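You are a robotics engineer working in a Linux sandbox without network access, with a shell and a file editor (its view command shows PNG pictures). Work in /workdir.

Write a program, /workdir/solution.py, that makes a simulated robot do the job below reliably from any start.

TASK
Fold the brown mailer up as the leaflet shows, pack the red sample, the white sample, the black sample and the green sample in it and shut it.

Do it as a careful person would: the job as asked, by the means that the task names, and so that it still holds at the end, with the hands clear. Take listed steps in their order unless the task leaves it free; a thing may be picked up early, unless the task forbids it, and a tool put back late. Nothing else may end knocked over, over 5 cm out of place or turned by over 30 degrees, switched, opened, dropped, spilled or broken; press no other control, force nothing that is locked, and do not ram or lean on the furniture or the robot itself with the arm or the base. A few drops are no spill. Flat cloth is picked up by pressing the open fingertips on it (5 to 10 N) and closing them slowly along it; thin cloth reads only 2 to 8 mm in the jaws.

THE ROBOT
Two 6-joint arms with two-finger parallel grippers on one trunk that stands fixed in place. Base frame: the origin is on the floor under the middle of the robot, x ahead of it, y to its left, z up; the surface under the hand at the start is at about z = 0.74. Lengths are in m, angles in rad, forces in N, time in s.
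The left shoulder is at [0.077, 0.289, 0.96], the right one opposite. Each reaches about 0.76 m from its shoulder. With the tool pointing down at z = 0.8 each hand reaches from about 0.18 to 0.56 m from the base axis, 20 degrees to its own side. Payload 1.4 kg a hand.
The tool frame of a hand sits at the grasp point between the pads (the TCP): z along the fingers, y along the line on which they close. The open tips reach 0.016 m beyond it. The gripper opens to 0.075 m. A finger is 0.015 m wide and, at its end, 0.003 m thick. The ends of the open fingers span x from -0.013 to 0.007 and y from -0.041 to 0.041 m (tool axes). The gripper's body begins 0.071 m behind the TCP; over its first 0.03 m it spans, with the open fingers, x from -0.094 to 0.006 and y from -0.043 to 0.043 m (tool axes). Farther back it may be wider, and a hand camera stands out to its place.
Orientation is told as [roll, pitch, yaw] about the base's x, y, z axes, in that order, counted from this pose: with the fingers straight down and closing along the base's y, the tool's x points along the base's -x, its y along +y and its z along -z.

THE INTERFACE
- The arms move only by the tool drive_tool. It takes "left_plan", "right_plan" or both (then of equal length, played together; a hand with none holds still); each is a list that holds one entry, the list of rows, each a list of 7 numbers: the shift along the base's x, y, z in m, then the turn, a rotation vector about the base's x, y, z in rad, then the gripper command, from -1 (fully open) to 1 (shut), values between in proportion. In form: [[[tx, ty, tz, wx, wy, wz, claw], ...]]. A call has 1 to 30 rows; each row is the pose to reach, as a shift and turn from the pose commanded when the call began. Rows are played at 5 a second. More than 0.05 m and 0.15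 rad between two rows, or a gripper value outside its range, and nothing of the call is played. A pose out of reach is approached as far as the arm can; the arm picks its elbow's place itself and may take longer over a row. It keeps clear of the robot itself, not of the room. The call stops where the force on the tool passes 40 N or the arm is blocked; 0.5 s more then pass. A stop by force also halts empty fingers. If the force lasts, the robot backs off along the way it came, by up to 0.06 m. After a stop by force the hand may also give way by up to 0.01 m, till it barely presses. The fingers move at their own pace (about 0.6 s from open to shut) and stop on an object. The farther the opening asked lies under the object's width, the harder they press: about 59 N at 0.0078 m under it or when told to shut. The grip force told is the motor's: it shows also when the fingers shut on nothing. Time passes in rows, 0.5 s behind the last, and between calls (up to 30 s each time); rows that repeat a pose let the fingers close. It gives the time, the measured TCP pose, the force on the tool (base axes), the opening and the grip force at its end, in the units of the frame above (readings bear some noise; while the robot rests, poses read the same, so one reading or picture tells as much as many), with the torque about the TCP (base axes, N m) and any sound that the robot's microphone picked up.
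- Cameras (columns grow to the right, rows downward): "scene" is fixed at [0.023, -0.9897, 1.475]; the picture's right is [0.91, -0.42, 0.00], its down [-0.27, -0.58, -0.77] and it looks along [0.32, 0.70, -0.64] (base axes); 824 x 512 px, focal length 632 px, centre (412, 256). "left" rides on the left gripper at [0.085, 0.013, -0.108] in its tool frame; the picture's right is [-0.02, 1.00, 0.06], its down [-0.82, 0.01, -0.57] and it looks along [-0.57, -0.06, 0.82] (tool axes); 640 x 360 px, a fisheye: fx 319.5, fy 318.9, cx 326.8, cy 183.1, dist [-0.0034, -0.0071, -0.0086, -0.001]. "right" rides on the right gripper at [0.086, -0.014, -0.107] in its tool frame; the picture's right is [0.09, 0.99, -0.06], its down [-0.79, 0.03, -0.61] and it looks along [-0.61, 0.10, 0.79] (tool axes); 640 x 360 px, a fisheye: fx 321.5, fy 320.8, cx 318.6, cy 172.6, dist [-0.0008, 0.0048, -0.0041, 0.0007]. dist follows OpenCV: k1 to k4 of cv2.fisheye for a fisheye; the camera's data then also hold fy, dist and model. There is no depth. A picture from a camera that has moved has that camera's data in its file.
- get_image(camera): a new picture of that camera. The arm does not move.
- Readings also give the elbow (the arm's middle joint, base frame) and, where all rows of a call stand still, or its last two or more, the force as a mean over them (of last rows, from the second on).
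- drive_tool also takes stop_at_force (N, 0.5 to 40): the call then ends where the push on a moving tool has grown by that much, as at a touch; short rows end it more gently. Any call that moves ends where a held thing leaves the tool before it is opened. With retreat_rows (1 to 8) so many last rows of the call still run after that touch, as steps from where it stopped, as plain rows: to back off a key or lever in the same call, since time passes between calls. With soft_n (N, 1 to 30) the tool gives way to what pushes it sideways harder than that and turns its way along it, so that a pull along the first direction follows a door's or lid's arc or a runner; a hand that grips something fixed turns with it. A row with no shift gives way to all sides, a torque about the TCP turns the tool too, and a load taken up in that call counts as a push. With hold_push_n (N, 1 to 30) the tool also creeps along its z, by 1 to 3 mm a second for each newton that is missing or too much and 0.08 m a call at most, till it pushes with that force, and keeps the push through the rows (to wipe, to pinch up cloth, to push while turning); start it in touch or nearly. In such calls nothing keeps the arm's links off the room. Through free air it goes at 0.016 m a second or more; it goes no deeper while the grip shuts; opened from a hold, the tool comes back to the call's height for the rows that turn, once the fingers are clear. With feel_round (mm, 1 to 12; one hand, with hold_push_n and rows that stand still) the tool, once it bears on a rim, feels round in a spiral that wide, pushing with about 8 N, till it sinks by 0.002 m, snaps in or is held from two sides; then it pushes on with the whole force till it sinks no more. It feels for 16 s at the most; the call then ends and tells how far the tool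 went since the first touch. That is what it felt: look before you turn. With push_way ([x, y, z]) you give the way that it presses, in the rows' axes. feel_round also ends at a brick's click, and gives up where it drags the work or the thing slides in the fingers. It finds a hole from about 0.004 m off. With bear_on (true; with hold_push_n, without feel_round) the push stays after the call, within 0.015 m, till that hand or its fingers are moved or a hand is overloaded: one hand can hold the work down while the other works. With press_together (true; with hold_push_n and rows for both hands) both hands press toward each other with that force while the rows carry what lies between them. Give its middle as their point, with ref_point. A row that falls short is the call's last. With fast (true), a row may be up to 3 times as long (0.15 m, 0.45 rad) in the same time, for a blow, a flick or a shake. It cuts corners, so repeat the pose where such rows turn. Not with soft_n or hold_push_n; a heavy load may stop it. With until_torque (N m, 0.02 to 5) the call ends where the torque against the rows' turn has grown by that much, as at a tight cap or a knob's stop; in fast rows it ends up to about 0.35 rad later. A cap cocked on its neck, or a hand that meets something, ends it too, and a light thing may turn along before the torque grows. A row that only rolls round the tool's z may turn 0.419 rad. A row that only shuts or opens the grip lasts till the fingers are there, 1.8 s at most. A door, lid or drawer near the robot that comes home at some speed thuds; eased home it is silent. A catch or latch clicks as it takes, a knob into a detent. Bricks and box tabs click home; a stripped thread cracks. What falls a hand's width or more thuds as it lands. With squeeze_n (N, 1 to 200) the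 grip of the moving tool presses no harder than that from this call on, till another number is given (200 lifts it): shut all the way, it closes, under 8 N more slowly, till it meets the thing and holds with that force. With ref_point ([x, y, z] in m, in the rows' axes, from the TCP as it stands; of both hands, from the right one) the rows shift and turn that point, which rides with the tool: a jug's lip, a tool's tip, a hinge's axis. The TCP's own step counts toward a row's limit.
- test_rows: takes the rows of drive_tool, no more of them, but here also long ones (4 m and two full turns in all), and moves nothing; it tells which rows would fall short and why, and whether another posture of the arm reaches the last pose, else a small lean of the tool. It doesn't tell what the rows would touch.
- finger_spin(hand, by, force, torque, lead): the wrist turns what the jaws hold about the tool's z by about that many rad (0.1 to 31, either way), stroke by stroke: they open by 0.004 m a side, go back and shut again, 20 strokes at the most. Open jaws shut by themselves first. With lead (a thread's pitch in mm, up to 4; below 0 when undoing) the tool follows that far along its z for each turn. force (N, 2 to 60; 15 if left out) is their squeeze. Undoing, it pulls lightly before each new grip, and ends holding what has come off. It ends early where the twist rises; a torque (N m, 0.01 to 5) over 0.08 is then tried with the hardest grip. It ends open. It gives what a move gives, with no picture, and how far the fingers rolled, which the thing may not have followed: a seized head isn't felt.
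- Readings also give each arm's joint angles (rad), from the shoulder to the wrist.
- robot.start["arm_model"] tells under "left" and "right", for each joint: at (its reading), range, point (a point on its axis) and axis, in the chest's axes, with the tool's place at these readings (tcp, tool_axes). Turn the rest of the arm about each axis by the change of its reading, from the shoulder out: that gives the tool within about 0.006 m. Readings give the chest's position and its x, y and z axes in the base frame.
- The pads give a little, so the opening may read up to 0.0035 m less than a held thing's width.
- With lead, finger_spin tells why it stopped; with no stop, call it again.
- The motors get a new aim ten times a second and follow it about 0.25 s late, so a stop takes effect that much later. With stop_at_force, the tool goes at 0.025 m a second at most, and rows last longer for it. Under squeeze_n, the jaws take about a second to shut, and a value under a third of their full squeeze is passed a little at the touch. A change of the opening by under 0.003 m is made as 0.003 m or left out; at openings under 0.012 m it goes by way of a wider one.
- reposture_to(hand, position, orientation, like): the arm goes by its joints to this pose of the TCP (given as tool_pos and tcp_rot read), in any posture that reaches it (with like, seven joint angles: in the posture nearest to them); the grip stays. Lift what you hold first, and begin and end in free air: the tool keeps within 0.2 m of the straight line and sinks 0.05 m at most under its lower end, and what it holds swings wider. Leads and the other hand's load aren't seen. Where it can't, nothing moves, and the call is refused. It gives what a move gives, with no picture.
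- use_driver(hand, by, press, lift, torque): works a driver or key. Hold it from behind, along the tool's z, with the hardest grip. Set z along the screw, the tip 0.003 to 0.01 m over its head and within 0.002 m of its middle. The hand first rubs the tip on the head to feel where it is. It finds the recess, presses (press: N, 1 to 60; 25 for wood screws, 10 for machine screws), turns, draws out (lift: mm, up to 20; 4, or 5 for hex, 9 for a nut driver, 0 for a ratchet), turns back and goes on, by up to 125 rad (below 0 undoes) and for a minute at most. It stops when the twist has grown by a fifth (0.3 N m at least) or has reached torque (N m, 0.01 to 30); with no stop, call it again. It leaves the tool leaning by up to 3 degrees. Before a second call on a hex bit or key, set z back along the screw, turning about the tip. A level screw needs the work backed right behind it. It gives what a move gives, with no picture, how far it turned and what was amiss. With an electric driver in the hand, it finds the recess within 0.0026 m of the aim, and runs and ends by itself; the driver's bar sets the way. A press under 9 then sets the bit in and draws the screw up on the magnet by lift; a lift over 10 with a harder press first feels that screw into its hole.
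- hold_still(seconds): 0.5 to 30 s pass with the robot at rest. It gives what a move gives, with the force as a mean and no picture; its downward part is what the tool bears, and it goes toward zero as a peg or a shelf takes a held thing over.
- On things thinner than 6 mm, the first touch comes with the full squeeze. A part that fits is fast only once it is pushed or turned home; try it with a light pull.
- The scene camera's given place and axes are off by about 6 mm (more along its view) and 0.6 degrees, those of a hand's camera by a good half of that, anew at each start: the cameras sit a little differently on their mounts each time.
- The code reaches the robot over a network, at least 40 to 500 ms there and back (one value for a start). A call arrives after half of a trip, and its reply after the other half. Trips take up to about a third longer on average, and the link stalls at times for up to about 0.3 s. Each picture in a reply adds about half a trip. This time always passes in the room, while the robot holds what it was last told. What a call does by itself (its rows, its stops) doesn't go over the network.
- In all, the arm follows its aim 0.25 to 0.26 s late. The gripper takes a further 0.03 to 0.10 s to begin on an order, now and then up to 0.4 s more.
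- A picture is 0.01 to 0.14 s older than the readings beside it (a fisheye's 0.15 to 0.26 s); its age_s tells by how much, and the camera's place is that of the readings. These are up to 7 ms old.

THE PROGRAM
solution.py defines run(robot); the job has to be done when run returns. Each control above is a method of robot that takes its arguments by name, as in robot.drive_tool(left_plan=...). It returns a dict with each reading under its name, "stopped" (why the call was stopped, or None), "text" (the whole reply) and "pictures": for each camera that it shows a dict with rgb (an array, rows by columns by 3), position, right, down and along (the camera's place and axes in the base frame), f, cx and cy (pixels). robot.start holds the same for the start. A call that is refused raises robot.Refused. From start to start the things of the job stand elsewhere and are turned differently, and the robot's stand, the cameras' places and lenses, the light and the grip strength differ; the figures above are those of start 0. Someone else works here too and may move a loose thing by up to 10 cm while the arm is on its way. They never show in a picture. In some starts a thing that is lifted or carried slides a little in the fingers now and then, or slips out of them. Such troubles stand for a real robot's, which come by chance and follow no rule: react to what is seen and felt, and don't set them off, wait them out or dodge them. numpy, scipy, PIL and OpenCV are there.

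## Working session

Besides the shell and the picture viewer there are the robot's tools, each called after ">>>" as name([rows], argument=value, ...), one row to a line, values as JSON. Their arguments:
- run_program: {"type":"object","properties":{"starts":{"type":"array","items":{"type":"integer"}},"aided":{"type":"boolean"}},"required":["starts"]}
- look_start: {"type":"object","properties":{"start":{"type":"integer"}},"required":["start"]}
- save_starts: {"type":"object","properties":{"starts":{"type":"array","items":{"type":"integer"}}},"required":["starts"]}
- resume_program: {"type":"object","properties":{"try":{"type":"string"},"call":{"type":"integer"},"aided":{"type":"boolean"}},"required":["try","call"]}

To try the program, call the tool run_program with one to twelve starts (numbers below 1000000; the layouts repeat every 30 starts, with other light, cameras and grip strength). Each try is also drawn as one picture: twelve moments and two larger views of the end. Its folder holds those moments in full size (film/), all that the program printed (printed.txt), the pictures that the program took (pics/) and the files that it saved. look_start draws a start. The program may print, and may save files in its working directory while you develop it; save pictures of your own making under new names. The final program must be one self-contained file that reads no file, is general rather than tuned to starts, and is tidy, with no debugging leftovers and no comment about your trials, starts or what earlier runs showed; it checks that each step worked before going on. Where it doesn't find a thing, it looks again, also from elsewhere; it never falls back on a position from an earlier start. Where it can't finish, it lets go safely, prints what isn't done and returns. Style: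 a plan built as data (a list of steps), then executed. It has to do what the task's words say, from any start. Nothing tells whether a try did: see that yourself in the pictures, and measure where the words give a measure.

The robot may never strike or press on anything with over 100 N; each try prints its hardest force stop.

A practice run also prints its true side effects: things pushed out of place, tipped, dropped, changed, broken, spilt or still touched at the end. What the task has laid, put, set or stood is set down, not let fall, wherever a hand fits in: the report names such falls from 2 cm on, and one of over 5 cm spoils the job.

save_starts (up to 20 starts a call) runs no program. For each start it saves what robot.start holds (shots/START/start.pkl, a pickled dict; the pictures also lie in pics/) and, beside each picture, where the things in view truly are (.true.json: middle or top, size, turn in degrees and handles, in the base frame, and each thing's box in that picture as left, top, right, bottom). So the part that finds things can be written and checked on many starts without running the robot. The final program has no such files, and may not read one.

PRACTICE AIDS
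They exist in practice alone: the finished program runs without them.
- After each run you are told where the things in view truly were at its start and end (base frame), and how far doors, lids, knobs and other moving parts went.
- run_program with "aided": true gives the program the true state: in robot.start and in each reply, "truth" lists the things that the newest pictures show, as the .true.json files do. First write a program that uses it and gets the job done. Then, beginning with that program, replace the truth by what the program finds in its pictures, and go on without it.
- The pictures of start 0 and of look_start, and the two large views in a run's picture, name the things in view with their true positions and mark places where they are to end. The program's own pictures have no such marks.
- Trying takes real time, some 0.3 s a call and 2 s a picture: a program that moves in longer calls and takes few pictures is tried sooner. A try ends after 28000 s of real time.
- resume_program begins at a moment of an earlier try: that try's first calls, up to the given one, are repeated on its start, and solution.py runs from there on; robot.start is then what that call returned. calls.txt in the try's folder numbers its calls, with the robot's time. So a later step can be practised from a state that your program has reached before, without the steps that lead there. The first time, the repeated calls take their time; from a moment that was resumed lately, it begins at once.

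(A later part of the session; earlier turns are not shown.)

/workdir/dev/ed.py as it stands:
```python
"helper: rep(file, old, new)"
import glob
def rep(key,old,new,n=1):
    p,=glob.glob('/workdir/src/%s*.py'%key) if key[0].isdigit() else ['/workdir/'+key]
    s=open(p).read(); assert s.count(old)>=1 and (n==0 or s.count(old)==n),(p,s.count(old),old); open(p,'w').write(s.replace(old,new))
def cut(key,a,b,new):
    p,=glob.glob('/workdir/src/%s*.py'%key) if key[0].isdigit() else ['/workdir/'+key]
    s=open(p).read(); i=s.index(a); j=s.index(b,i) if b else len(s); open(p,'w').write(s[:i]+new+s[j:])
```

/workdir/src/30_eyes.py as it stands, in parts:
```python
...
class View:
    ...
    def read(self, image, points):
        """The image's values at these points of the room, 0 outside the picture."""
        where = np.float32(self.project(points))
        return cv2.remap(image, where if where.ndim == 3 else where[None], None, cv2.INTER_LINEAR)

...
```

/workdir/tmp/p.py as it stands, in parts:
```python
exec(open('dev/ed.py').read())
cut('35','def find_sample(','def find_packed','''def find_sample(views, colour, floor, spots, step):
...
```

```bash
cd /workdir && cat src/70_lid.py src/80_plan.py
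```

```text
# ---------------------------------------------------------------- shutting the lid

LID_HINGE, LID = shift(64, 0, 63.2), 124.3
TUCK_AT, FORK = 40, 62
ABOVE_LID = aim((-20, 110, 190), tilt(20, 8, -70), WIDEST)


def at_lid(before, y, up, inward, gap, forward=0, front_finger=False, force=(0, 0, 0), torque=0):
    """The hand coming from the side at the upright lid, its jaws closing across the lid."""
    return aim(carry(LID_HINGE, (-before, y, up)), tilt(inward, forward, 90), gap,
               (2, front_finger * (gap / 2 + 1.5), 15), force, (0, torque, 0))


def on_lid(gap=0, y=77, down=0, torque=0):
    return at_lid(0, y, 70, 65, gap, force=(0, 0, -down), torque=torque)


def on_flap(angle, gap=0, reach=28, y=52, down=0, torque=0):
    return at_lid(reach * sin(angle), y, LID + reach * cos(angle), 55, gap, angle, force=(0, 0, -down),
                  torque=down * reach * sin(angle) - torque)


def over_wing(before, gap=WIDEST):
    return at_lid(before, 120, 135, 50, gap)


def behind_wing(angle, radius, gap, off=3, push=0):
    return at_lid(radius * sin(angle) - off * cos(angle), 92 + radius * cos(angle) + off * sin(angle), 68,
                  np.interp(angle, (30, 110), (48, 60)), gap, 0, True, (-push * cos(angle), -push * sin(angle), 0))


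def fold_wing(job, hand):
    """Push a wing round and pinch it against the lid for a moment, so that it springs back to square."""
    at = behind_wing
    job.go(hand, [over_wing(0), over_wing(-57), at(0, 44, 75, 18)])
    job.go(hand, [at(0, 44, 75)] + [at(angle, 44, 75, push=2.5) for angle in (10, 30, 50)], speed=60)
    job.go(hand, [at(70, 44, 70, push=3), at(90, 44, 60, push=3), at(105, 42, 50, push=3), at(120, 42, 40, push=1.5),
                  at(135, 42, 33), at(150, 40, 23)], speed=60)
    job.go(hand, [at(180, 35, 0, 1.5)], wait=0.6)
    pinched = job.hands.gap(hand)
    job.go(hand, [at(150, 40, 26), at(120, 42, 46), at(95, 42, 60), at(60, 60, 75)])
    need(3.5 < pinched < 14, f"the {hand} wing was not folded over")
    job.folds[f"{hand} wing"] = 92


def crease_lid(job):
    job.visit(over_wing(70))
    job.go("left", [over_wing(0, 60), on_lid(60, 95), on_lid(60)], wait=0.2)
    job.go("left", [on_lid()], wait=0.6)
    job.holds_card("left", "lid")
    job.go("left", [on_lid(down=6)])
    fold_wing(job, "right")
    job.go("right", [on_flap(0, 60, 35, 120), on_flap(0, 60), on_flap(0, 60), on_flap(0)], wait=0.6)
    job.holds_card("right", "flap")
    job.go("right", [on_flap(angle, torque=200) for angle in (15, 35, 55, 75, 84)], [on_lid(down=6, torque=200)], wait=3)
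    job.go("right", [on_flap(65, torque=100), on_flap(44)], [on_lid(down=6)])
    job.folds["flap"] = 44
    job.go("right", [on_flap(44, down=6)], [on_lid(), on_lid(40), on_lid(40), on_lid(50, 100)])
    fold_wing(job, "left")
    job.go("right", [on_flap(44), on_flap(44, 50), on_flap(44, 50), on_flap(44, 50, 35, 120), over_wing(90)], [over_wing(90)])


def lid_creased(job):
    views = job.inspect()
    job.gauge(views, "lid", -20, 40, 2)
    job.gauge(views, "flap", 0, 90)
    return all([job.gauge(views, f"{hand} wing", 0, 120, 6) > 60 for hand in SIDE])


def on_rim(rise, out=0, down=0):
    return aim((-28, 100 + out, 64.5 + rise), tilt(55, 0, 90), 50, (-2, 0, 16), (0, 0, -down))


def tucking(lid, flap, forward, bend=0, close=0, off=2):
    """The front fingertip on the flap, with the force that gives the torques bend at the flap and close at the lid."""
    frame = LID_HINGE @ turn(y=-lid) @ shift(z=LID) @ turn(y=-flap)
    across = bend / TUCK_AT
    along = (close - across * (TUCK_AT + LID * cos(flap))) / (LID * sin(flap))
    return aim(carry(frame, (off, 0, TUCK_AT)), tilt(26, forward, -90), FORK, (4, -FORK / 2 - 1, 16),
               frame[:3, :3] @ (-across, 0, along))


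def pressing(lid, forward, push, gap=WIDEST, off=2):
    """The rear fingertip on the middle of the lid."""
    frame = LID_HINGE @ turn(y=-lid)
    return aim(carry(frame, (off, 0, LID / 2)), tilt(26, forward, -90), gap, (4, gap / 2 + 1, 16),
               frame[:3, :3] @ (-push, 0, 0))


def forking(lid, bend, push=3.7):
    """The front fingertip on the bent flap and the rear one on the lid, each pushing square on its panel."""
    front = tucking(lid, 112, lid - 51, bend, -bend / 6)
    return front._replace(wrench=front.wrench + pressing(lid, lid - 51, push, FORK).wrench)


def tuck_flap(job):
    """Lead the lid down by its flap and bend that on the way, so that it comes down behind the front wall."""
    job.go("left", [on_rim(70, 22), on_rim(25, 18), on_rim(12), on_rim(6), on_rim(2), on_rim(0), on_rim(0, down=15)])
    need(job.hands.shortfall("left")[2] < 15, "the fingers have slipped off the rim")
    job.visit(aim((-20, 110, 265), tilt(20, 15, -45), WIDEST), hands=["right"])
    lid, flap = job.folds["lid"], job.folds["flap"]
    job.go("right", [tucking(lid, flap, 8, off=30), tucking(lid, flap, 8, off=12)])
    job.go("right", [tucking(lid + (48 - lid) * down, flap + (110 - flap) * bent, *rest) for down, bent, *rest in (
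        (0, 0, 8), (0.29, 0.06, 6, 60, 190), (0.46, 0.33, 3, 120, 200), (0.62, 0.55, 0, 170, 200),
        (0.81, 0.77, 0, 185, 200), (1, 1, 2, 200, 200))], speed=50)
    for bend in (215, 260, 305, 350):
        job.go("right", [forking(54, bend)], speed=50)
        if job.hands.shortfall("right") @ job.eyes.mailer()[:3, :3] @ (cos(14), 0, -sin(14)) < 2:
            break
    else:
        raise Trouble("the flap does not bend")
    job.go("right", [forking(62, bend), forking(73, bend, 4.5)], speed=50)
    job.go("right", [pressing(76, 14, 4.5), pressing(80, 6, 5), pressing(85, 0, 5)], speed=50)
    job.go("right", [pressing(90, -4, 6)], [on_rim(0), on_rim(15, 20), on_rim(60, 25)], speed=80)


def shut_lid(job):
    if job.folds["flap"] < 88:
        tuck_flap(job)
    else:
        job.visit(ABOVE_LID, hands=["right"])
        job.go("right", [pressing(job.folds["lid"], 0, 0, off=off) for off in (50, 20, 2)] + [pressing(90, -4, 6)], speed=50)
    job.go("right", [pressing(90, -4, 14)], speed=50, wait=8)
    job.go("right", [pressing(90, -4, 0), pressing(90, 0, 0, off=80), ABOVE_LID])


def lid_is_shut(job):
    job.visit(LOOKOUT)
    views = job.look()
    tucked = [{"lid": lid, "flap": np.interp(lid, (64, 78, 91), (102, 99, 89))} for lid in range(64, 93, 2)]
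    untucked = [{"lid": lid, "flap": flap} for lid, flap in grid(range(0, 67, 6), range(30, 81, 10))]
    job.folds.update(job.eyes.likeliest(views, job.folds, tucked + untucked))
    job.locate(views, BODY)
    job.folds.update(job.eyes.likeliest(views, job.folds, tucked + untucked))
    return job.folds["lid"] > 85


# ---------------------------------------------------------------- the plan

Step = namedtuple("Step", "name act check arguments", defaults=[None, ()])
TRIES = 4


def make_plan():
    plan = [Step("find the mailer and the samples", survey),
            Step("move samples out of the way", make_room),
            Step("slide the mailer between the hands", slide_blank),
            Step("look at the mailer closely", calibrate)]
    for hand in SIDE:
        plan += [Step(f"fold the {hand} {end} ear", fold_ear, ear_stands, (hand, end)) for end in EAR_AT]
        plan += [Step(f"curl the {hand} side", curl_side, side_curls, (hand,))]
    plan += [Step("build the box", build_box, box_stands), Step("set the box straight", berth_box)]
    plan += [Step(f"pack the {colour} sample", pack, is_packed, (colour,)) for colour in COLOURS]
    return plan + [Step("fold the wings and the flap", crease_lid, lid_creased),
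                   Step("shut the lid", shut_lid, lid_is_shut)]


def carry_out(job, step):
    """Do a step and check it. After trouble let go, see how things stand and try again."""
    for attempt in range(TRIES):
        try:
            if not (attempt and step.check and step.check(job, *step.arguments)):
                step.act(job, *step.arguments)
                need(not step.check or step.check(job, *step.arguments), "it does not look done")
            return True
        except Trouble as trouble:
            print(f"{step.name}: {trouble}")
            job.let_go()
    return False


def run(robot):
    job, plan = Job(robot), make_plan()
    for index, step in enumerate(plan):
        if not carry_out(job, step):
            print("Not done:", "; ".join(step.name for step in plan[index:]))
            return
    print("The mailer is folded, packed and shut.")
```

```bash
cd /workdir && python - <<'E'
exec(open('dev/ed.py').read())
rep('70','for bend in (215, 260, 305, 350):','for bend in (225, 265, 305, 350):')
E
dev/build && cat dev/o | head -60
```

```text
#!/bin/bash
# dev/o [run] [all]: anomalies in out.txt of a run (all its starts)
cd /workdir; r=${1:-$(ls -d runs/*/ | sort | tail -1 | sed 's,runs/,,; s,_.*,,')}; date +%H:%M
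for d in $(ls -dv runs/${r}_*); do echo "== ${d#runs/}"; if [ -n "$2" ]; then cat $d/out.txt; else grep -v "heard: click, click\|gauge .* top\|^real\|Not done" $d/out.txt | awk '/^#/{if(f)print substr($0,1,30); f=0; l=$0; next}{print; f=1} END{print l}' | cut -c1-150; fi; done
```

>>> run_program(starts=[2,4,15,16,19,20,24,25], aided=true)

```text
start 2: the program ran to its end; ended at 695 s after 328 calls; force stops 0; side effects: none; picture: runs/070_start2/film.png
truly, at the start (base frame, m): brown mailer middle [0.415, 0.101, 0.742], turned -85.0 degrees; red sample middle [0.375, -0.302, 0.75], turned -40.0 degrees; brown mailer inside top [0.419, 0.101, 0.744], turned -85.0 degrees; white sample middle [0.49, -0.236, 0.75], turned -1.0 degrees; black sample middle [0.283, 0.386, 0.75], turned -99.0 degrees; green sample middle [0.414, 0.385, 0.75], turned 59.0 degrees; brown mailer left front ear middle [0.311, 0.221, 0.742], turned to -0.0 degrees (shut 90.0, open 0.0); brown mailer right front ear middle [0.331, -0.035, 0.742], turned to -0.0 degrees (shut 90.0, open 0.0); brown mailer left outer wall middle [0.404, 0.235, 0.742], turned to 0.0 degrees (shut 90.0, open 0.0); brown mailer left wall top middle [0.402, 0.27, 0.742], turned to 0.0 degrees (shut 90.0, open 0.0); brown mailer right wall top middle [0.428, -0.069, 0.742], turned to 0.0 degrees (shut 90.0, open 0.0); brown mailer front wall middle [0.32, 0.093, 0.742], turned to 0.0 degrees (shut 90.0, open 0.0); brown mailer right inner wall middle [0.431, -0.103, 0.742], turned to 0.0 degrees (shut 90.0, open 0.0); brown mailer right outer wall middle [0.426, -0.034, 0.742], turned to 0.0 degrees (shut 90.0, open 0.0); brown mailer left inner wall middle [0.399, 0.304, 0.742],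 turned to 0.0 degrees (shut 90.0, open 0.0); brown mailer left back ear middle [0.499, 0.236, 0.742], turned to 0.0 degrees (shut 90.0, open 0.0)
truly, at the end (base frame, m): brown mailer left wall top middle [0.376, 0.099, 0.805], turned to 91.6 degrees (shut 90.0, open 0.0); brown mailer right wall top middle [0.378, -0.102, 0.805], turned to 93.1 degrees (shut 90.0, open 0.0); brown mailer left lid wing middle [0.376, 0.09, 0.78], turned to 91.9 degrees (shut 90.0, open 0.0); brown mailer right lid wing middle [0.378, -0.093, 0.78], turned to 91.6 degrees (shut 90.0, open 0.0); brown mailer left outer wall middle [0.376, 0.102, 0.774], turned to 89.6 degrees (shut 90.0, open 0.0); brown mailer right outer wall middle [0.378, -0.105, 0.774], turned to 89.6 degrees (shut 90.0, open 0.0); brown mailer left inner wall middle [0.376, 0.095, 0.774], turned to 87.8 degrees (shut 90.0, open 0.0); brown mailer right inner wall middle [0.378, -0.098, 0.774], turned to 86.2 degrees (shut 90.0, open 0.0); brown mailer lid middle [0.377, -0.002, 0.803], turned to 91.0 degrees (shut 90.0, open 0.0); brown mailer front wall middle [0.312, -0.002, 0.774], turned to 89.2 degrees (shut 90.0, open 0.0); brown mailer tuck flap middle [0.315, -0.002, 0.773], turned to 88.6 degrees (shut 90.0, open 0.0); brown mailer back wall middle [0.44, -0.001, 0.774], turned to 91.2 degrees (shut 90.0, open 0.0); glue bottle middle [0.551, -0.409, 0.828], turned -95.0 degrees
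truly, parts that move: brown mailer left front ear turns from 90 (shut) to 0 (open) degrees: -0 at the start, -0 to 94.1 on the way, 89.6 at the end; brown mailer right front ear turns from 90 (shut) to 0 (open) degrees: -0 at the start, -0 to 90.7 on the way, 89.6 at the end; brown mailer left outer wall turns from 90 (shut) to 0 (open) degrees: 0 at the start, 0 to 90.4 on the way, 89.6 at the end; brown mailer left wall top turns from 90 (shut) to 0 (open) degrees: 0 at the start, 0 to 98.9 on the way, 91.6 at the end; brown mailer right wall top turns from 90 (shut) to 0 (open) degrees: 0 at the start, -0.1 to 99 on the way, 93.1 at the end; brown mailer front wall turns from 90 (shut) to 0 (open) degrees: 0 at the start, 0 to 89.5 on the way, 89.2 at the end; brown mailer right inner wall turns from 90 (shut) to 0 (open) degrees: 0 at the start, 0 to 108.3 on the way, 86.2 at the end; brown mailer right outer wall turns from 90 (shut) to 0 (open) degrees: 0 at the start, 0 to 90.4 on the way, 89.6 at the end
The mailer is folded, packed and shut.

start 4: the program ran to its end; ended at 719 s after 336 calls; force stops 0; side effects: sample box flap is still touched; sample black was dropped, not set down; black sample was let fall 7 cm into its place; picture: runs/070_start4/film.png
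truly, at the start (base frame, m): brown mailer middle [0.285, 0.037, 0.732], turned -86.0 degrees; red sample middle [0.247, -0.27, 0.739], turned -11.0 degrees; brown mailer inside top [0.289, 0.037, 0.733], turned -86.0 degrees; white sample middle [0.402, -0.172, 0.739], turned -16.0 degrees; black sample middle [0.559, 0.238, 0.739], turned -161.0 degrees; green sample middle [0.372, 0.416, 0.739], turned -46.0 degrees; brown mailer left back ear middle [0.37, 0.171, 0.732], turned to 0.0 degrees (shut 90.0, open 0.0); brown mailer left wall top middle [0.274, 0.206, 0.732], turned to 0.0 degrees (shut 90.0, open 0.0); brown mailer right outer wall middle [0.293, -0.098, 0.732], turned to 0.0 degrees (shut 90.0, open 0.0); brown mailer left outer wall middle [0.276, 0.171, 0.732], turned to 0.0 degrees (shut 90.0, open 0.0); brown mailer left inner wall middle [0.272, 0.24, 0.732], turned to 0.0 degrees (shut 90.0, open 0.0); brown mailer right front ear middle [0.199, -0.098, 0.732], turned to -0.0 degrees (shut 90.0, open 0.0); brown mailer right wall top middle [0.295, -0.133, 0.732], turned to 0.0 degrees (shut 90.0, open 0.0); brown mailer right inner wall middle [0.297, -0.167, 0.732], turned to 0.0 degrees (shut 90.0, open 0.0); brown mailer left lid wing middle [0.468, 0.164, 0.732], turned to 0.0 degrees (shut 90.0, open 0.0); brown mailer front wall middle [0.189, 0.031, 0.732], turned to 0.0 degrees (shut 90.0, open 0.0)
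truly, at the end (base frame, m): brown mailer middle [0.299, -0.088, 0.762], turned -34.0 degrees; red sample middle [0.333, -0.116, 0.771], turned 146.0 degrees; brown mailer inside top [0.301, -0.085, 0.765], turned -34.0 degrees; white sample middle [0.307, -0.143, 0.752], turned -34.0 degrees; black sample middle [0.331, 0.123, 0.739], turned 109.0 degrees; green sample middle [0.475, 0.386, 0.739], turned -47.0 degrees; brown mailer tuck flap middle [0.239, -0.176, 0.924], turned to 0.7 degrees (shut 90.0, open 0.0); brown mailer lid middle [0.283, -0.111, 0.878], turned to 30.4 degrees (shut 90.0, open 0.0); brown mailer left lid wing middle [0.191, -0.044, 0.887], turned to -21.9 degrees (shut 90.0, open 0.0); brown mailer right lid wing middle [0.378, -0.177, 0.88], turned to -1.1 degrees (shut 90.0, open 0.0); brown mailer left wall top middle [0.2, -0.055, 0.817], turned to 91.9 degrees (shut 90.0, open 0.0); brown mailer right wall top middle [0.365, -0.169, 0.817], turned to 93.2 degrees (shut 90.0, open 0.0); brown mailer back wall middle [0.322, -0.054, 0.82], turned to 91.2 degrees (shut 90.0, open 0.0); brown mailer front wall middle [0.259, -0.146, 0.759], turned to 89.6 degrees (shut 90.0, open 0.0); brown mailer left inner wall middle [0.211, -0.045, 0.79], turned to 87.5 degrees (shut 90.0, open 0.0); brown mailer left outer wall middle [0.205, -0.041, 0.79], turned to 89.6 degrees (shut 90.0, open 0.0)
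truly, parts that move: brown mailer left back ear turns from 90 (shut) to 0 (open) degrees: 0 at the start, 0 to 93.2 on the way, 89.6 at the end; brown mailer left wall top turns from 90 (shut) to 0 (open) degrees: 0 at the start, 0 to 98.7 on the way, 91.9 at the end; brown mailer right outer wall turns from 90 (shut) to 0 (open) degrees: 0 at the start, 0 to 90.3 on the way, 89.6 at the end; brown mailer left outer wall turns from 90 (shut) to 0 (open) degrees: 0 at the start, 0 to 90.4 on the way, 89.6 at the end; brown mailer left inner wall turns from 90 (shut) to 0 (open) degrees: 0 at the start, 0 to 109.6 on the way, 87.5 at the end; brown mailer right front ear turns from 90 (shut) to 0 (open) degrees: -0 at the start, -0 to 90.8 on the way, 89.6 at the end; brown mailer right wall top turns from 90 (shut) to 0 (open) degrees: 0 at the start, 0 to 97.8 on the way, 93.2 at the end; brown mailer right inner wall turns from 90 (shut) to 0 (open) degrees: 0 at the start, 0 to 110.8 on the way, 86.1 at the end
move samples out of the way: the black sample is not where it was seen
pack the black sample: a pose was out of reach
pack the black sample: no way to take the black sample
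pack the green sample: no way to take the green sample
pack the green sample: no way to take the green sample
pack the green sample: a pose was out of reach
pack the green sample: a pose was out of reach
Not done: pack the green sample; fold the wings and the flap; shut the lid

start 15: the program ran to its end; ended at 413 s after 186 calls; force stops 0; side effects: none; picture: runs/070_start15/film.png
truly, at the start (base frame, m): brown mailer middle [0.282, -0.006, 0.75], turned -98.0 degrees; red sample middle [0.395, -0.234, 0.757], turned 172.0 degrees; brown mailer inside top [0.286, -0.006, 0.751], turned -98.0 degrees; white sample middle [0.403, -0.384, 0.757], turned -145.0 degrees; black sample middle [0.498, 0.257, 0.757], turned -149.0 degrees; green sample middle [0.252, 0.331, 0.757], turned 80.0 degrees; brown mailer right back ear middle [0.358, -0.146, 0.75], turned to 0.0 degrees (shut 90.0, open 0.0); brown mailer right outer wall middle [0.264, -0.139, 0.75], turned to 0.0 degrees (shut 90.0, open 0.0); brown mailer left outer wall middle [0.301, 0.128, 0.75], turned to 0.0 degrees (shut 90.0, open 0.0); brown mailer right wall top middle [0.26, -0.174, 0.75], turned to 0.0 degrees (shut 90.0, open 0.0); brown mailer left wall top middle [0.305, 0.163, 0.75], turned to 0.0 degrees (shut 90.0, open 0.0); brown mailer right inner wall middle [0.255, -0.208, 0.75], turned to 0.0 degrees (shut 90.0, open 0.0); brown mailer left back ear middle [0.393, 0.109, 0.75], turned to 0.0 degrees (shut 90.0, open 0.0); brown mailer left inner wall middle [0.31, 0.197, 0.75], turned to 0.0 degrees (shut 90.0, open 0.0); brown mailer left front ear middle [0.206, 0.134, 0.75], turned to -0.0 degrees (shut 90.0, open 0.0); brown mailer back wall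 middle [0.377, -0.019, 0.75], turned to -0.0 degrees (shut 90.0, open 0.0)
truly, at the end (base frame, m): brown mailer middle [0.28, -0.116, 0.792], turned -88.0 degrees; red sample middle [0.278, -0.373, 0.757], turned 91.0 degrees; brown mailer inside top [0.284, -0.116, 0.79], turned -88.0 degrees; white sample middle [0.403, -0.384, 0.757], turned -145.0 degrees; black sample middle [0.498, 0.257, 0.757], turned -149.0 degrees; green sample middle [0.252, 0.331, 0.757], turned 80.0 degrees; brown mailer right front ear middle [0.263, -0.22, 0.864], turned to 84.0 degrees (shut 90.0, open 0.0); brown mailer right inner wall middle [0.333, -0.234, 0.848], turned to 65.5 degrees (shut 90.0, open 0.0); brown mailer right wall top middle [0.319, -0.258, 0.831], turned to 25.6 degrees (shut 90.0, open 0.0); brown mailer right outer wall middle [0.3, -0.239, 0.81], turned to 51.5 degrees (shut 90.0, open 0.0); brown mailer front wall middle [0.231, -0.118, 0.865], turned to 47.9 degrees (shut 90.0, open 0.0); brown mailer right back ear middle [0.362, -0.215, 0.778], turned to 87.6 degrees (shut 90.0, open 0.0); brown mailer left inner wall middle [0.283, 0.085, 0.803], turned to 6.1 degrees (shut 90.0, open 0.0); brown mailer left front ear middle [0.256, -0.017, 0.865], turned to 89.3 degrees (shut 90.0, open 0.0); brown mailer left wall top middle [0.276, 0.053, 0.793], turned to 15.7 degrees (shut 90.0, open 0.0); brown mailer back wall middle [0.36, -0.113, 0.75], turned to 41.0 degrees (shut 90.0, open 0.0)
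truly, parts that move: brown mailer right back ear turns from 90 (shut) to 0 (open) degrees: 0 at the start, 0 to 90 on the way, 87.6 at the end; brown mailer right outer wall turns from 90 (shut) to 0 (open) degrees: 0 at the start, 0 to 90.4 on the way, 51.5 at the end; brown mailer left outer wall turns from 90 (shut) to 0 (open) degrees: 0 at the start, -0.8 to 0.8 on the way, 0.8 at the end; brown mailer right wall top turns from 90 (shut) to 0 (open) degrees: 0 at the start, 0 to 64.3 on the way, 25.6 at the end; brown mailer left wall top turns from 90 (shut) to 0 (open) degrees: 0 at the start, 0 to 40.1 on the way, 15.7 at the end; brown mailer right inner wall turns from 90 (shut) to 0 (open) degrees: 0 at the start, 0 to 121 on the way, 65.5 at the end; brown mailer left back ear turns from 90 (shut) to 0 (open) degrees: 0 at the start, 0 to 91.9 on the way, 89.1 at the end; brown mailer left inner wall turns from 90 (shut) to 0 (open) degrees: 0 at the start, 0 to 22.3 on the way, 6.1 at the end
build the box: the tabs of the right side have not clicked home
build the box: the mailer was not seen
build the box: the mailer was not seen
build the box: the mailer was not seen
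Not done: build the box; set the box straight; pack the red sample; pack the whi

start 16: the program ran to its end; ended at 943 s after 382 calls; force stops 2, the hardest at 41 N; side effects: none; picture: runs/070_start16/film.png
truly, at the start (base frame, m): brown mailer middle [0.371, 0.135, 0.747], turned -84.0 degrees; red sample middle [0.418, 0.43, 0.754], turned 26.0 degrees; brown mailer inside top [0.375, 0.135, 0.748], turned -84.0 degrees; white sample middle [0.504, -0.138, 0.754], turned -66.0 degrees; black sample middle [0.584, 0.415, 0.754], turned -100.0 degrees; green sample middle [0.38, -0.239, 0.754], turned 178.0 degrees; brown mailer right front ear middle [0.291, -0.003, 0.747], turned to -0.0 degrees (shut 90.0, open 0.0); brown mailer right outer wall middle [0.385, 0.001, 0.747], turned to 0.0 degrees (shut 90.0, open 0.0); brown mailer right wall top middle [0.389, -0.034, 0.747], turned to 0.0 degrees (shut 90.0, open 0.0); brown mailer front wall middle [0.276, 0.125, 0.747], turned to 0.0 degrees (shut 90.0, open 0.0); brown mailer right inner wall middle [0.393, -0.068, 0.747], turned to 0.0 degrees (shut 90.0, open 0.0); brown mailer left front ear middle [0.264, 0.253, 0.747], turned to -0.0 degrees (shut 90.0, open 0.0); brown mailer left wall top middle [0.353, 0.304, 0.747], turned to 0.0 degrees (shut 90.0, open 0.0); brown mailer left outer wall middle [0.357, 0.269, 0.747], turned to 0.0 degrees (shut 90.0, open 0.0); brown mailer right back ear middle [0.478, 0.017, 0.747], turned to 0.0 degrees (shut 90.0, open 0.0); brown mailer left inner wall middle [0.35, 0.338, 0.747], turned to 0.0 degrees (shut 90.0, open 0.0)
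truly, at the end (base frame, m): brown mailer left wall top middle [0.38, 0.122, 0.81], turned to 81.0 degrees (shut 90.0, open 0.0); brown mailer right wall top middle [0.377, -0.078, 0.81], turned to 93.4 degrees (shut 90.0, open 0.0); brown mailer left lid wing middle [0.38, 0.113, 0.784], turned to 92.7 degrees (shut 90.0, open 0.0); brown mailer right lid wing middle [0.377, -0.069, 0.784], turned to 92.4 degrees (shut 90.0, open 0.0); brown mailer left inner wall middle [0.38, 0.119, 0.78], turned to 98.3 degrees (shut 90.0, open 0.0); brown mailer left outer wall middle [0.38, 0.126, 0.779], turned to 89.6 degrees (shut 90.0, open 0.0); brown mailer right outer wall middle [0.377, -0.081, 0.779], turned to 89.6 degrees (shut 90.0, open 0.0); brown mailer right inner wall middle [0.377, -0.074, 0.778], turned to 85.9 degrees (shut 90.0, open 0.0); brown mailer lid middle [0.379, 0.022, 0.808], turned to 90.9 degrees (shut 90.0, open 0.0); brown mailer front wall middle [0.314, 0.023, 0.778], turned to 89.2 degrees (shut 90.0, open 0.0); brown mailer tuck flap middle [0.317, 0.023, 0.777], turned to 88.7 degrees (shut 90.0, open 0.0); brown mailer back wall middle [0.442, 0.021, 0.779], turned to 91.2 degrees (shut 90.0, open 0.0); glue bottle middle [0.383, -0.425, 0.833], turned -26.0 degrees; white spirit bottle middle [0.546, -0.373, 0.869], turned 167.0 degrees
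truly, parts that move: brown mailer right front ear turns from 90 (shut) to 0 (open) degrees: -0 at the start, -0 to 90.9 on the way, 89.6 at the end; brown mailer right outer wall turns from 90 (shut) to 0 (open) degrees: 0 at the start, 0 to 90.3 on the way, 89.6 at the end; brown mailer right wall top turns from 90 (shut) to 0 (open) degrees: 0 at the start, -0.1 to 98.7 on the way, 93.4 at the end; brown mailer front wall turns from 90 (shut) to 0 (open) degrees: 0 at the start, 0 to 92.1 on the way, 89.2 at the end; brown mailer right inner wall turns from 90 (shut) to 0 (open) degrees: 0 at the start, 0 to 109.8 on the way, 85.9 at the end; brown mailer left front ear turns from 90 (shut) to 0 (open) degrees: -0 at the start, -0 to 104.6 on the way, 89.6 at the end; brown mailer left wall top turns from 90 (shut) to 0 (open) degrees: 0 at the start, 0 to 98 on the way, 81 at the end; brown mailer left outer wall turns from 90 (shut) to 0 (open) degrees: 0 at the start, 0 to 90.4 on the way, 89.6 at the end
build the box: stopped in row 13 (right hand): the force on the tool p
build the box: the front wall does not come up
build the box: the left side is not in the fingers
The mailer is folded, packed and shut.

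start 19: the program ran to its end; ended at 962 s after 388 calls; force stops 0; side effects: none; picture: runs/070_start19/film.png
truly, at the start (base frame, m): brown mailer middle [0.429, -0.001, 0.748], turned 113.0 degrees; red sample middle [0.403, -0.381, 0.755], turned 12.0 degrees; brown mailer inside top [0.425, -0.003, 0.749], turned 113.0 degrees; white sample middle [0.63, 0.14, 0.755], turned 139.0 degrees; black sample middle [0.37, 0.282, 0.755], turned 146.0 degrees; green sample middle [0.347, -0.462, 0.755], turned 26.0 degrees; brown mailer left lid wing middle [0.299, -0.183, 0.748], turned to 0.0 degrees (shut 90.0, open 0.0); brown mailer left back ear middle [0.393, -0.157, 0.748], turned to 0.0 degrees (shut 90.0, open 0.0); brown mailer lid middle [0.255, -0.076, 0.748], turned to -0.0 degrees (shut 90.0, open 0.0); brown mailer tuck flap middle [0.172, -0.112, 0.748], turned to -0.0 degrees (shut 90.0, open 0.0); brown mailer back wall middle [0.341, -0.039, 0.748], turned to -0.0 degrees (shut 90.0, open 0.0); brown mailer left outer wall middle [0.482, -0.125, 0.748], turned to 0.0 degrees (shut 90.0, open 0.0); brown mailer left wall top middle [0.496, -0.157, 0.748], turned to 0.0 degrees (shut 90.0, open 0.0); brown mailer left inner wall middle [0.51, -0.189, 0.748], turned to 0.0 degrees (shut 90.0, open 0.0); brown mailer right lid wing middle [0.208, 0.029, 0.748], turned to 0.0 degrees (shut 90.0, open 0.0); brown mailer right back ear middle [0.291, 0.079, 0.748], turned to 0.0 degrees (shut 90.0, open 0.0)
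truly, at the end (base frame, m): brown mailer right wall top middle [0.373, -0.098, 0.811], turned to 93.5 degrees (shut 90.0, open 0.0); brown mailer left wall top middle [0.374, 0.102, 0.811], turned to 93.5 degrees (shut 90.0, open 0.0); brown mailer left lid wing middle [0.374, 0.093, 0.785], turned to 92.8 degrees (shut 90.0, open 0.0); brown mailer right lid wing middle [0.373, -0.089, 0.785], turned to 93.1 degrees (shut 90.0, open 0.0); brown mailer left outer wall middle [0.374, 0.105, 0.78], turned to 89.6 degrees (shut 90.0, open 0.0); brown mailer right outer wall middle [0.373, -0.102, 0.78], turned to 89.6 degrees (shut 90.0, open 0.0); brown mailer left inner wall middle [0.374, 0.098, 0.779], turned to 85.8 degrees (shut 90.0, open 0.0); brown mailer right inner wall middle [0.373, -0.094, 0.779], turned to 85.8 degrees (shut 90.0, open 0.0); brown mailer lid middle [0.374, 0.002, 0.808], turned to 91.0 degrees (shut 90.0, open 0.0); brown mailer front wall middle [0.309, 0.002, 0.779], turned to 89.2 degrees (shut 90.0, open 0.0); brown mailer tuck flap middle [0.312, 0.002, 0.778], turned to 88.6 degrees (shut 90.0, open 0.0); brown mailer back wall middle [0.437, 0.002, 0.779], turned to 91.2 degrees (shut 90.0, open 0.0)
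truly, parts that move: brown mailer left lid wing turns from 90 (shut) to 0 (open) degrees: 0 at the start, -1.4 to 172 on the way, 92.8 at the end; brown mailer left back ear turns from 90 (shut) to 0 (open) degrees: 0 at the start, 0 to 91.6 on the way, 89.6 at the end; brown mailer lid turns from 90 (shut) to 0 (open) degrees: -0 at the start, -1.4 to 91 on the way, 91 at the end; brown mailer tuck flap turns from 90 (shut) to 0 (open) degrees: -0 at the start, -0 to 108.6 on the way, 88.6 at the end; brown mailer back wall turns from 90 (shut) to 0 (open) degrees: -0 at the start, -0 to 91.2 on the way, 91.2 at the end; brown mailer left outer wall turns from 90 (shut) to 0 (open) degrees: 0 at the start, 0 to 90.4 on the way, 89.6 at the end; brown mailer left wall top turns from 90 (shut) to 0 (open) degrees: 0 at the start, 0 to 98.7 on the way, 93.5 at the end; brown mailer left inner wall turns from 90 (shut) to 0 (open) degrees: 0 at the start, 0 to 105.7 on the way, 85.8 at the end
pack the black sample: the black sample is not where it was seen
The mailer is folded, packed and shut.

start 20: the program ran to its end; ended at 594 s after 239 calls; force stops 0; side effects: none; picture: runs/070_start20/film.png
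truly, at the start (base frame, m): brown mailer middle [0.36, -0.091, 0.732], turned -94.0 degrees; red sample middle [0.654, 0.041, 0.739], turned 7.0 degrees; brown mailer inside top [0.364, -0.092, 0.733], turned -94.0 degrees; white sample middle [0.482, -0.351, 0.739], turned -74.0 degrees; black sample middle [0.443, -0.503, 0.739], turned 165.0 degrees; green sample middle [0.549, 0.252, 0.739], turned -143.0 degrees; white spirit bottle middle [0.37, -0.67, 0.853], turned -7.0 degrees; brown mailer right inner wall middle [0.347, -0.295, 0.732], turned to 0.0 degrees (shut 90.0, open 0.0); brown mailer right wall top middle [0.349, -0.261, 0.732], turned to 0.0 degrees (shut 90.0, open 0.0); brown mailer right front ear middle [0.258, -0.214, 0.732], turned to -0.0 degrees (shut 90.0, open 0.0); brown mailer left inner wall middle [0.373, 0.112, 0.732], turned to 0.0 degrees (shut 90.0, open 0.0); brown mailer right outer wall middle [0.351, -0.226, 0.732], turned to 0.0 degrees (shut 90.0, open 0.0); brown mailer left wall top middle [0.371, 0.078, 0.732], turned to 0.0 degrees (shut 90.0, open 0.0); brown mailer right back ear middle [0.446, -0.226, 0.732], turned to 0.0 degrees (shut 90.0, open 0.0)
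truly, at the end (base frame, m): brown mailer middle [0.429, 0.03, 0.732], turned -107.0 degrees; red sample middle [0.469, 0.342, 0.739], turned -6.0 degrees; brown mailer inside top [0.433, 0.029, 0.733], turned -107.0 degrees; white sample middle [0.482, -0.351, 0.739], turned -74.0 degrees; black sample middle [0.443, -0.503, 0.739], turned 165.0 degrees; green sample middle [0.544, 0.222, 0.739], turned -139.0 degrees; brown mailer right lid wing middle [0.46, -0.101, 0.858], turned to -1.3 degrees (shut 90.0, open 0.0); brown mailer left wall top middle [0.459, 0.126, 0.795], turned to 85.7 degrees (shut 90.0, open 0.0); brown mailer right wall top middle [0.399, -0.066, 0.794], turned to 94.9 degrees (shut 90.0, open 0.0); brown mailer right outer wall middle [0.398, -0.069, 0.763], turned to 89.6 degrees (shut 90.0, open 0.0); brown mailer left outer wall middle [0.46, 0.129, 0.763], turned to 89.6 degrees (shut 90.0, open 0.0); brown mailer left inner wall middle [0.458, 0.122, 0.764], turned to 93.6 degrees (shut 90.0, open 0.0); brown mailer front wall middle [0.368, 0.049, 0.763], turned to 89.6 degrees (shut 90.0, open 0.0); brown mailer right inner wall middle [0.4, -0.062, 0.763], turned to 84.4 degrees (shut 90.0, open 0.0); brown mailer left lid wing middle [0.529, 0.12, 0.858], turned to -1.5 degrees (shut 90.0, open 0.0); brown mailer tuck flap middle [0.497, 0.009, 0.947], turned to 0.8 degrees (shut 90.0, open 0.0)
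truly, parts that move: brown mailer right inner wall turns from 90 (shut) to 0 (open) degrees: 0 at the start, 0 to 110 on the way, 84.4 at the end; brown mailer right wall top turns from 90 (shut) to 0 (open) degrees: 0 at the start, 0 to 99 on the way, 94.9 at the end; brown mailer right front ear turns from 90 (shut) to 0 (open) degrees: -0 at the start, -0 to 90.8 on the way, 89.6 at the end; brown mailer left inner wall turns from 90 (shut) to 0 (open) degrees: 0 at the start, 0 to 111.2 on the way, 93.6 at the end; brown mailer right outer wall turns from 90 (shut) to 0 (open) degrees: 0 at the start, 0 to 90.4 on the way, 89.6 at the end; brown mailer left wall top turns from 90 (shut) to 0 (open) degrees: 0 at the start, -0.1 to 98.7 on the way, 85.7 at the end; brown mailer right back ear turns from 90 (shut) to 0 (open) degrees: 0 at the start, 0 to 90.5 on the way, 89.6 at the end; brown mailer front wall turns from 90 (shut) to 0 (open) degrees: 0 at the start, 0 to 89.6 on the way, 89.6 at the end
build the box: it does not look done
build the box: the right side does not stand
build the box: the tabs of the left side have not clicked home
build the box: the tabs of the left side have not clicked home
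Not done: build the box; set the box straight; pack the red sample; pack the whi

start 24: the program ran to its end; ended at 912 s after 442 calls; force stops 0; side effects: none; picture: runs/070_start24/film.png
truly, at the start (base frame, m): brown mailer middle [0.372, 0.151, 0.738], turned -93.0 degrees; red sample middle [0.58, 0.446, 0.746], turned 89.0 degrees; brown mailer inside top [0.376, 0.15, 0.74], turned -93.0 degrees; white sample middle [0.516, -0.102, 0.746], turned 59.0 degrees; black sample middle [0.414, -0.187, 0.746], turned 12.0 degrees; green sample middle [0.313, 0.452, 0.746], turned 160.0 degrees; brown mailer right front ear middle [0.272, 0.026, 0.738], turned to -0.0 degrees (shut 90.0, open 0.0); brown mailer left wall top middle [0.38, 0.32, 0.738], turned to 0.0 degrees (shut 90.0, open 0.0); brown mailer left inner wall middle [0.382, 0.355, 0.738], turned to 0.0 degrees (shut 90.0, open 0.0); brown mailer left front ear middle [0.284, 0.283, 0.738], turned to -0.0 degrees (shut 90.0, open 0.0); brown mailer left outer wall middle [0.378, 0.285, 0.738], turned to 0.0 degrees (shut 90.0, open 0.0); brown mailer right inner wall middle [0.363, -0.053, 0.738], turned to 0.0 degrees (shut 90.0, open 0.0); brown mailer right wall top middle [0.365, -0.019, 0.738], turned to 0.0 degrees (shut 90.0, open 0.0); brown mailer right outer wall middle [0.366, 0.016, 0.738], turned to 0.0 degrees (shut 90.0, open 0.0); brown mailer left back ear middle [0.472, 0.275, 0.738], turned to 0.0 degrees (shut 90.0, open 0.0); brown mailer front wall middle [0.277, 0.155, 0.738], turned to 0.0 degrees (shut 90.0, open 0.0)
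truly, at the end (base frame, m): brown mailer middle [0.359, 0.037, 0.738], turned -103.0 degrees; red sample middle [0.398, 0.07, 0.749], turned -103.0 degrees; brown mailer inside top [0.363, 0.037, 0.74], turned -103.0 degrees; white sample middle [0.368, -0.006, 0.749], turned 76.0 degrees; black sample middle [0.31, -0.174, 0.746], turned 122.0 degrees; green sample middle [0.313, 0.452, 0.746], turned 160.0 degrees; brown mailer left wall top middle [0.381, 0.135, 0.801], turned to 93.5 degrees (shut 90.0, open 0.0); brown mailer right lid wing middle [0.395, -0.089, 0.865], turned to -0.3 degrees (shut 90.0, open 0.0); wood stain tin middle [0.383, -0.417, 0.796], turned 2.0 degrees; brown mailer left lid wing middle [0.447, 0.136, 0.865], turned to -1.4 degrees (shut 90.0, open 0.0); brown mailer left outer wall middle [0.382, 0.138, 0.77], turned to 89.6 degrees (shut 90.0, open 0.0); brown mailer left inner wall middle [0.38, 0.131, 0.77], turned to 85.8 degrees (shut 90.0, open 0.0); brown mailer right wall top middle [0.336, -0.06, 0.801], turned to 93.5 degrees (shut 90.0, open 0.0); brown mailer left back ear middle [0.415, 0.127, 0.768], turned to 89.6 degrees (shut 90.0, open 0.0); brown mailer right outer wall middle [0.336, -0.064, 0.77], turned to 89.6 degrees (shut 90.0, open 0.0); brown mailer front wall middle [0.296, 0.052, 0.769], turned to 89.5 degrees (shut 90.0, open 0.0)
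truly, parts that move: brown mailer right front ear turns from 90 (shut) to 0 (open) degrees: -0 at the start, -0 to 91 on the way, 89.6 at the end; brown mailer left wall top turns from 90 (shut) to 0 (open) degrees: 0 at the start, 0 to 98 on the way, 93.5 at the end; brown mailer left inner wall turns from 90 (shut) to 0 (open) degrees: 0 at the start, 0 to 109.5 on the way, 85.8 at the end; brown mailer left front ear turns from 90 (shut) to 0 (open) degrees: -0 at the start, -0 to 92.6 on the way, 89.6 at the end; brown mailer left outer wall turns from 90 (shut) to 0 (open) degrees: 0 at the start, 0 to 90.4 on the way, 89.6 at the end; brown mailer right inner wall turns from 90 (shut) to 0 (open) degrees: 0 at the start, 0 to 110.8 on the way, 85.8 at the end; brown mailer right wall top turns from 90 (shut) to 0 (open) degrees: 0 at the start, -0.1 to 97.1 on the way, 93.5 at the end; brown mailer right outer wall turns from 90 (shut) to 0 (open) degrees: 0 at the start, 0 to 90.4 on the way, 89.6 at the end
pack the black sample: the black sample does not lie ready
pack the black sample: the black sample does not lie ready
pack the black sample: the black sample does not lie ready
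pack the black sample: the black sample does not lie ready
Not done: pack the black sample; pack the green sample; fold the wings and the f

start 25: the program ran to its end; ended at 695 s after 294 calls; force stops 0; side effects: sample red was dropped, not set down; red sample was let fall 6 cm into its place; picture: runs/070_start25/film.png
truly, at the start (base frame, m): brown mailer middle [0.404, 0.026, 0.739], turned -59.0 degrees; red sample middle [0.368, -0.313, 0.747], turned -40.0 degrees; brown mailer inside top [0.407, 0.029, 0.741], turned -59.0 degrees; white sample middle [0.414, 0.471, 0.747], turned -147.0 degrees; black sample middle [0.499, 0.374, 0.747], turned -89.0 degrees; green sample middle [0.516, -0.257, 0.747], turned 64.0 degrees; brown mailer front wall middle [0.322, -0.023, 0.739], turned to 0.0 degrees (shut 90.0, open 0.0); brown mailer right front ear middle [0.39, -0.132, 0.739], turned to -0.0 degrees (shut 90.0, open 0.0); brown mailer left outer wall middle [0.333, 0.142, 0.739], turned to 0.0 degrees (shut 90.0, open 0.0); brown mailer left wall top middle [0.315, 0.171, 0.739], turned to 0.0 degrees (shut 90.0, open 0.0); brown mailer left inner wall middle [0.297, 0.201, 0.739], turned to 0.0 degrees (shut 90.0, open 0.0); brown mailer left front ear middle [0.256, 0.087, 0.739], turned to -0.0 degrees (shut 90.0, open 0.0); brown mailer right outer wall middle [0.474, -0.089, 0.739], turned to 0.0 degrees (shut 90.0, open 0.0); brown mailer left back ear middle [0.417, 0.185, 0.739], turned to 0.0 degrees (shut 90.0, open 0.0); brown mailer right wall top middle [0.492, -0.119, 0.739], turned to 0.0 degrees (shut 90.0, open 0.0); brown mailer right inner wall middle [0.51, -0.148, 0.739], turned to 0.0 degrees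 (shut 90.0, open 0.0)
truly, at the end (base frame, m): brown mailer middle [0.39, 0.001, 0.739], turned -90.0 degrees; red sample middle [0.427, -0.167, 0.747], turned -94.0 degrees; brown mailer inside top [0.394, 0.001, 0.741], turned -90.0 degrees; white sample middle [0.414, 0.471, 0.747], turned -147.0 degrees; black sample middle [0.499, 0.374, 0.747], turned -89.0 degrees; green sample middle [0.502, -0.298, 0.747], turned 63.0 degrees; brown mailer left wall top middle [0.39, 0.101, 0.802], turned to 93.6 degrees (shut 90.0, open 0.0); brown mailer right wall top middle [0.39, -0.099, 0.802], turned to 93.8 degrees (shut 90.0, open 0.0); brown mailer left lid wing middle [0.457, 0.117, 0.866], turned to -1.4 degrees (shut 90.0, open 0.0); brown mailer right lid wing middle [0.457, -0.114, 0.866], turned to -1.3 degrees (shut 90.0, open 0.0); brown mailer left outer wall middle [0.39, 0.105, 0.771], turned to 89.6 degrees (shut 90.0, open 0.0); brown mailer right outer wall middle [0.39, -0.102, 0.771], turned to 89.6 degrees (shut 90.0, open 0.0); brown mailer left inner wall middle [0.39, 0.098, 0.771], turned to 85.7 degrees (shut 90.0, open 0.0); brown mailer right inner wall middle [0.39, -0.095, 0.771], turned to 85.6 degrees (shut 90.0, open 0.0); brown mailer left back ear middle [0.426, 0.101, 0.77], turned to 89.6 degrees (shut 90.0, open 0.0); glue bottle middle [0.34, -0.52, 0.825], turned -147.0 degrees
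truly, parts that move: brown mailer front wall turns from 90 (shut) to 0 (open) degrees: 0 at the start, 0 to 89.5 on the way, 89.5 at the end; brown mailer right front ear turns from 90 (shut) to 0 (open) degrees: -0 at the start, -0 to 90.8 on the way, 89.6 at the end; brown mailer left outer wall turns from 90 (shut) to 0 (open) degrees: 0 at the start, 0 to 90.4 on the way, 89.6 at the end; brown mailer left wall top turns from 90 (shut) to 0 (open) degrees: 0 at the start, 0 to 98.8 on the way, 93.6 at the end; brown mailer left inner wall turns from 90 (shut) to 0 (open) degrees: 0 at the start, 0 to 110.2 on the way, 85.7 at the end; brown mailer left front ear turns from 90 (shut) to 0 (open) degrees: -0 at the start, -0 to 91.6 on the way, 89.6 at the end; brown mailer right outer wall turns from 90 (shut) to 0 (open) degrees: 0 at the start, 0 to 90.4 on the way, 89.6 at the end; brown mailer left back ear turns from 90 (shut) to 0 (open) degrees: 0 at the start, 0 to 91.5 on the way, 89.6 at the end
pack the red sample: the red sample is not in the fingers
pack the red sample: the red sample cannot be seen
pack the red sample: the red sample cannot be seen
pack the red sample: the red sample cannot be seen
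Not done: pack the red sample; pack the white sample; pack the black sample; pac
```

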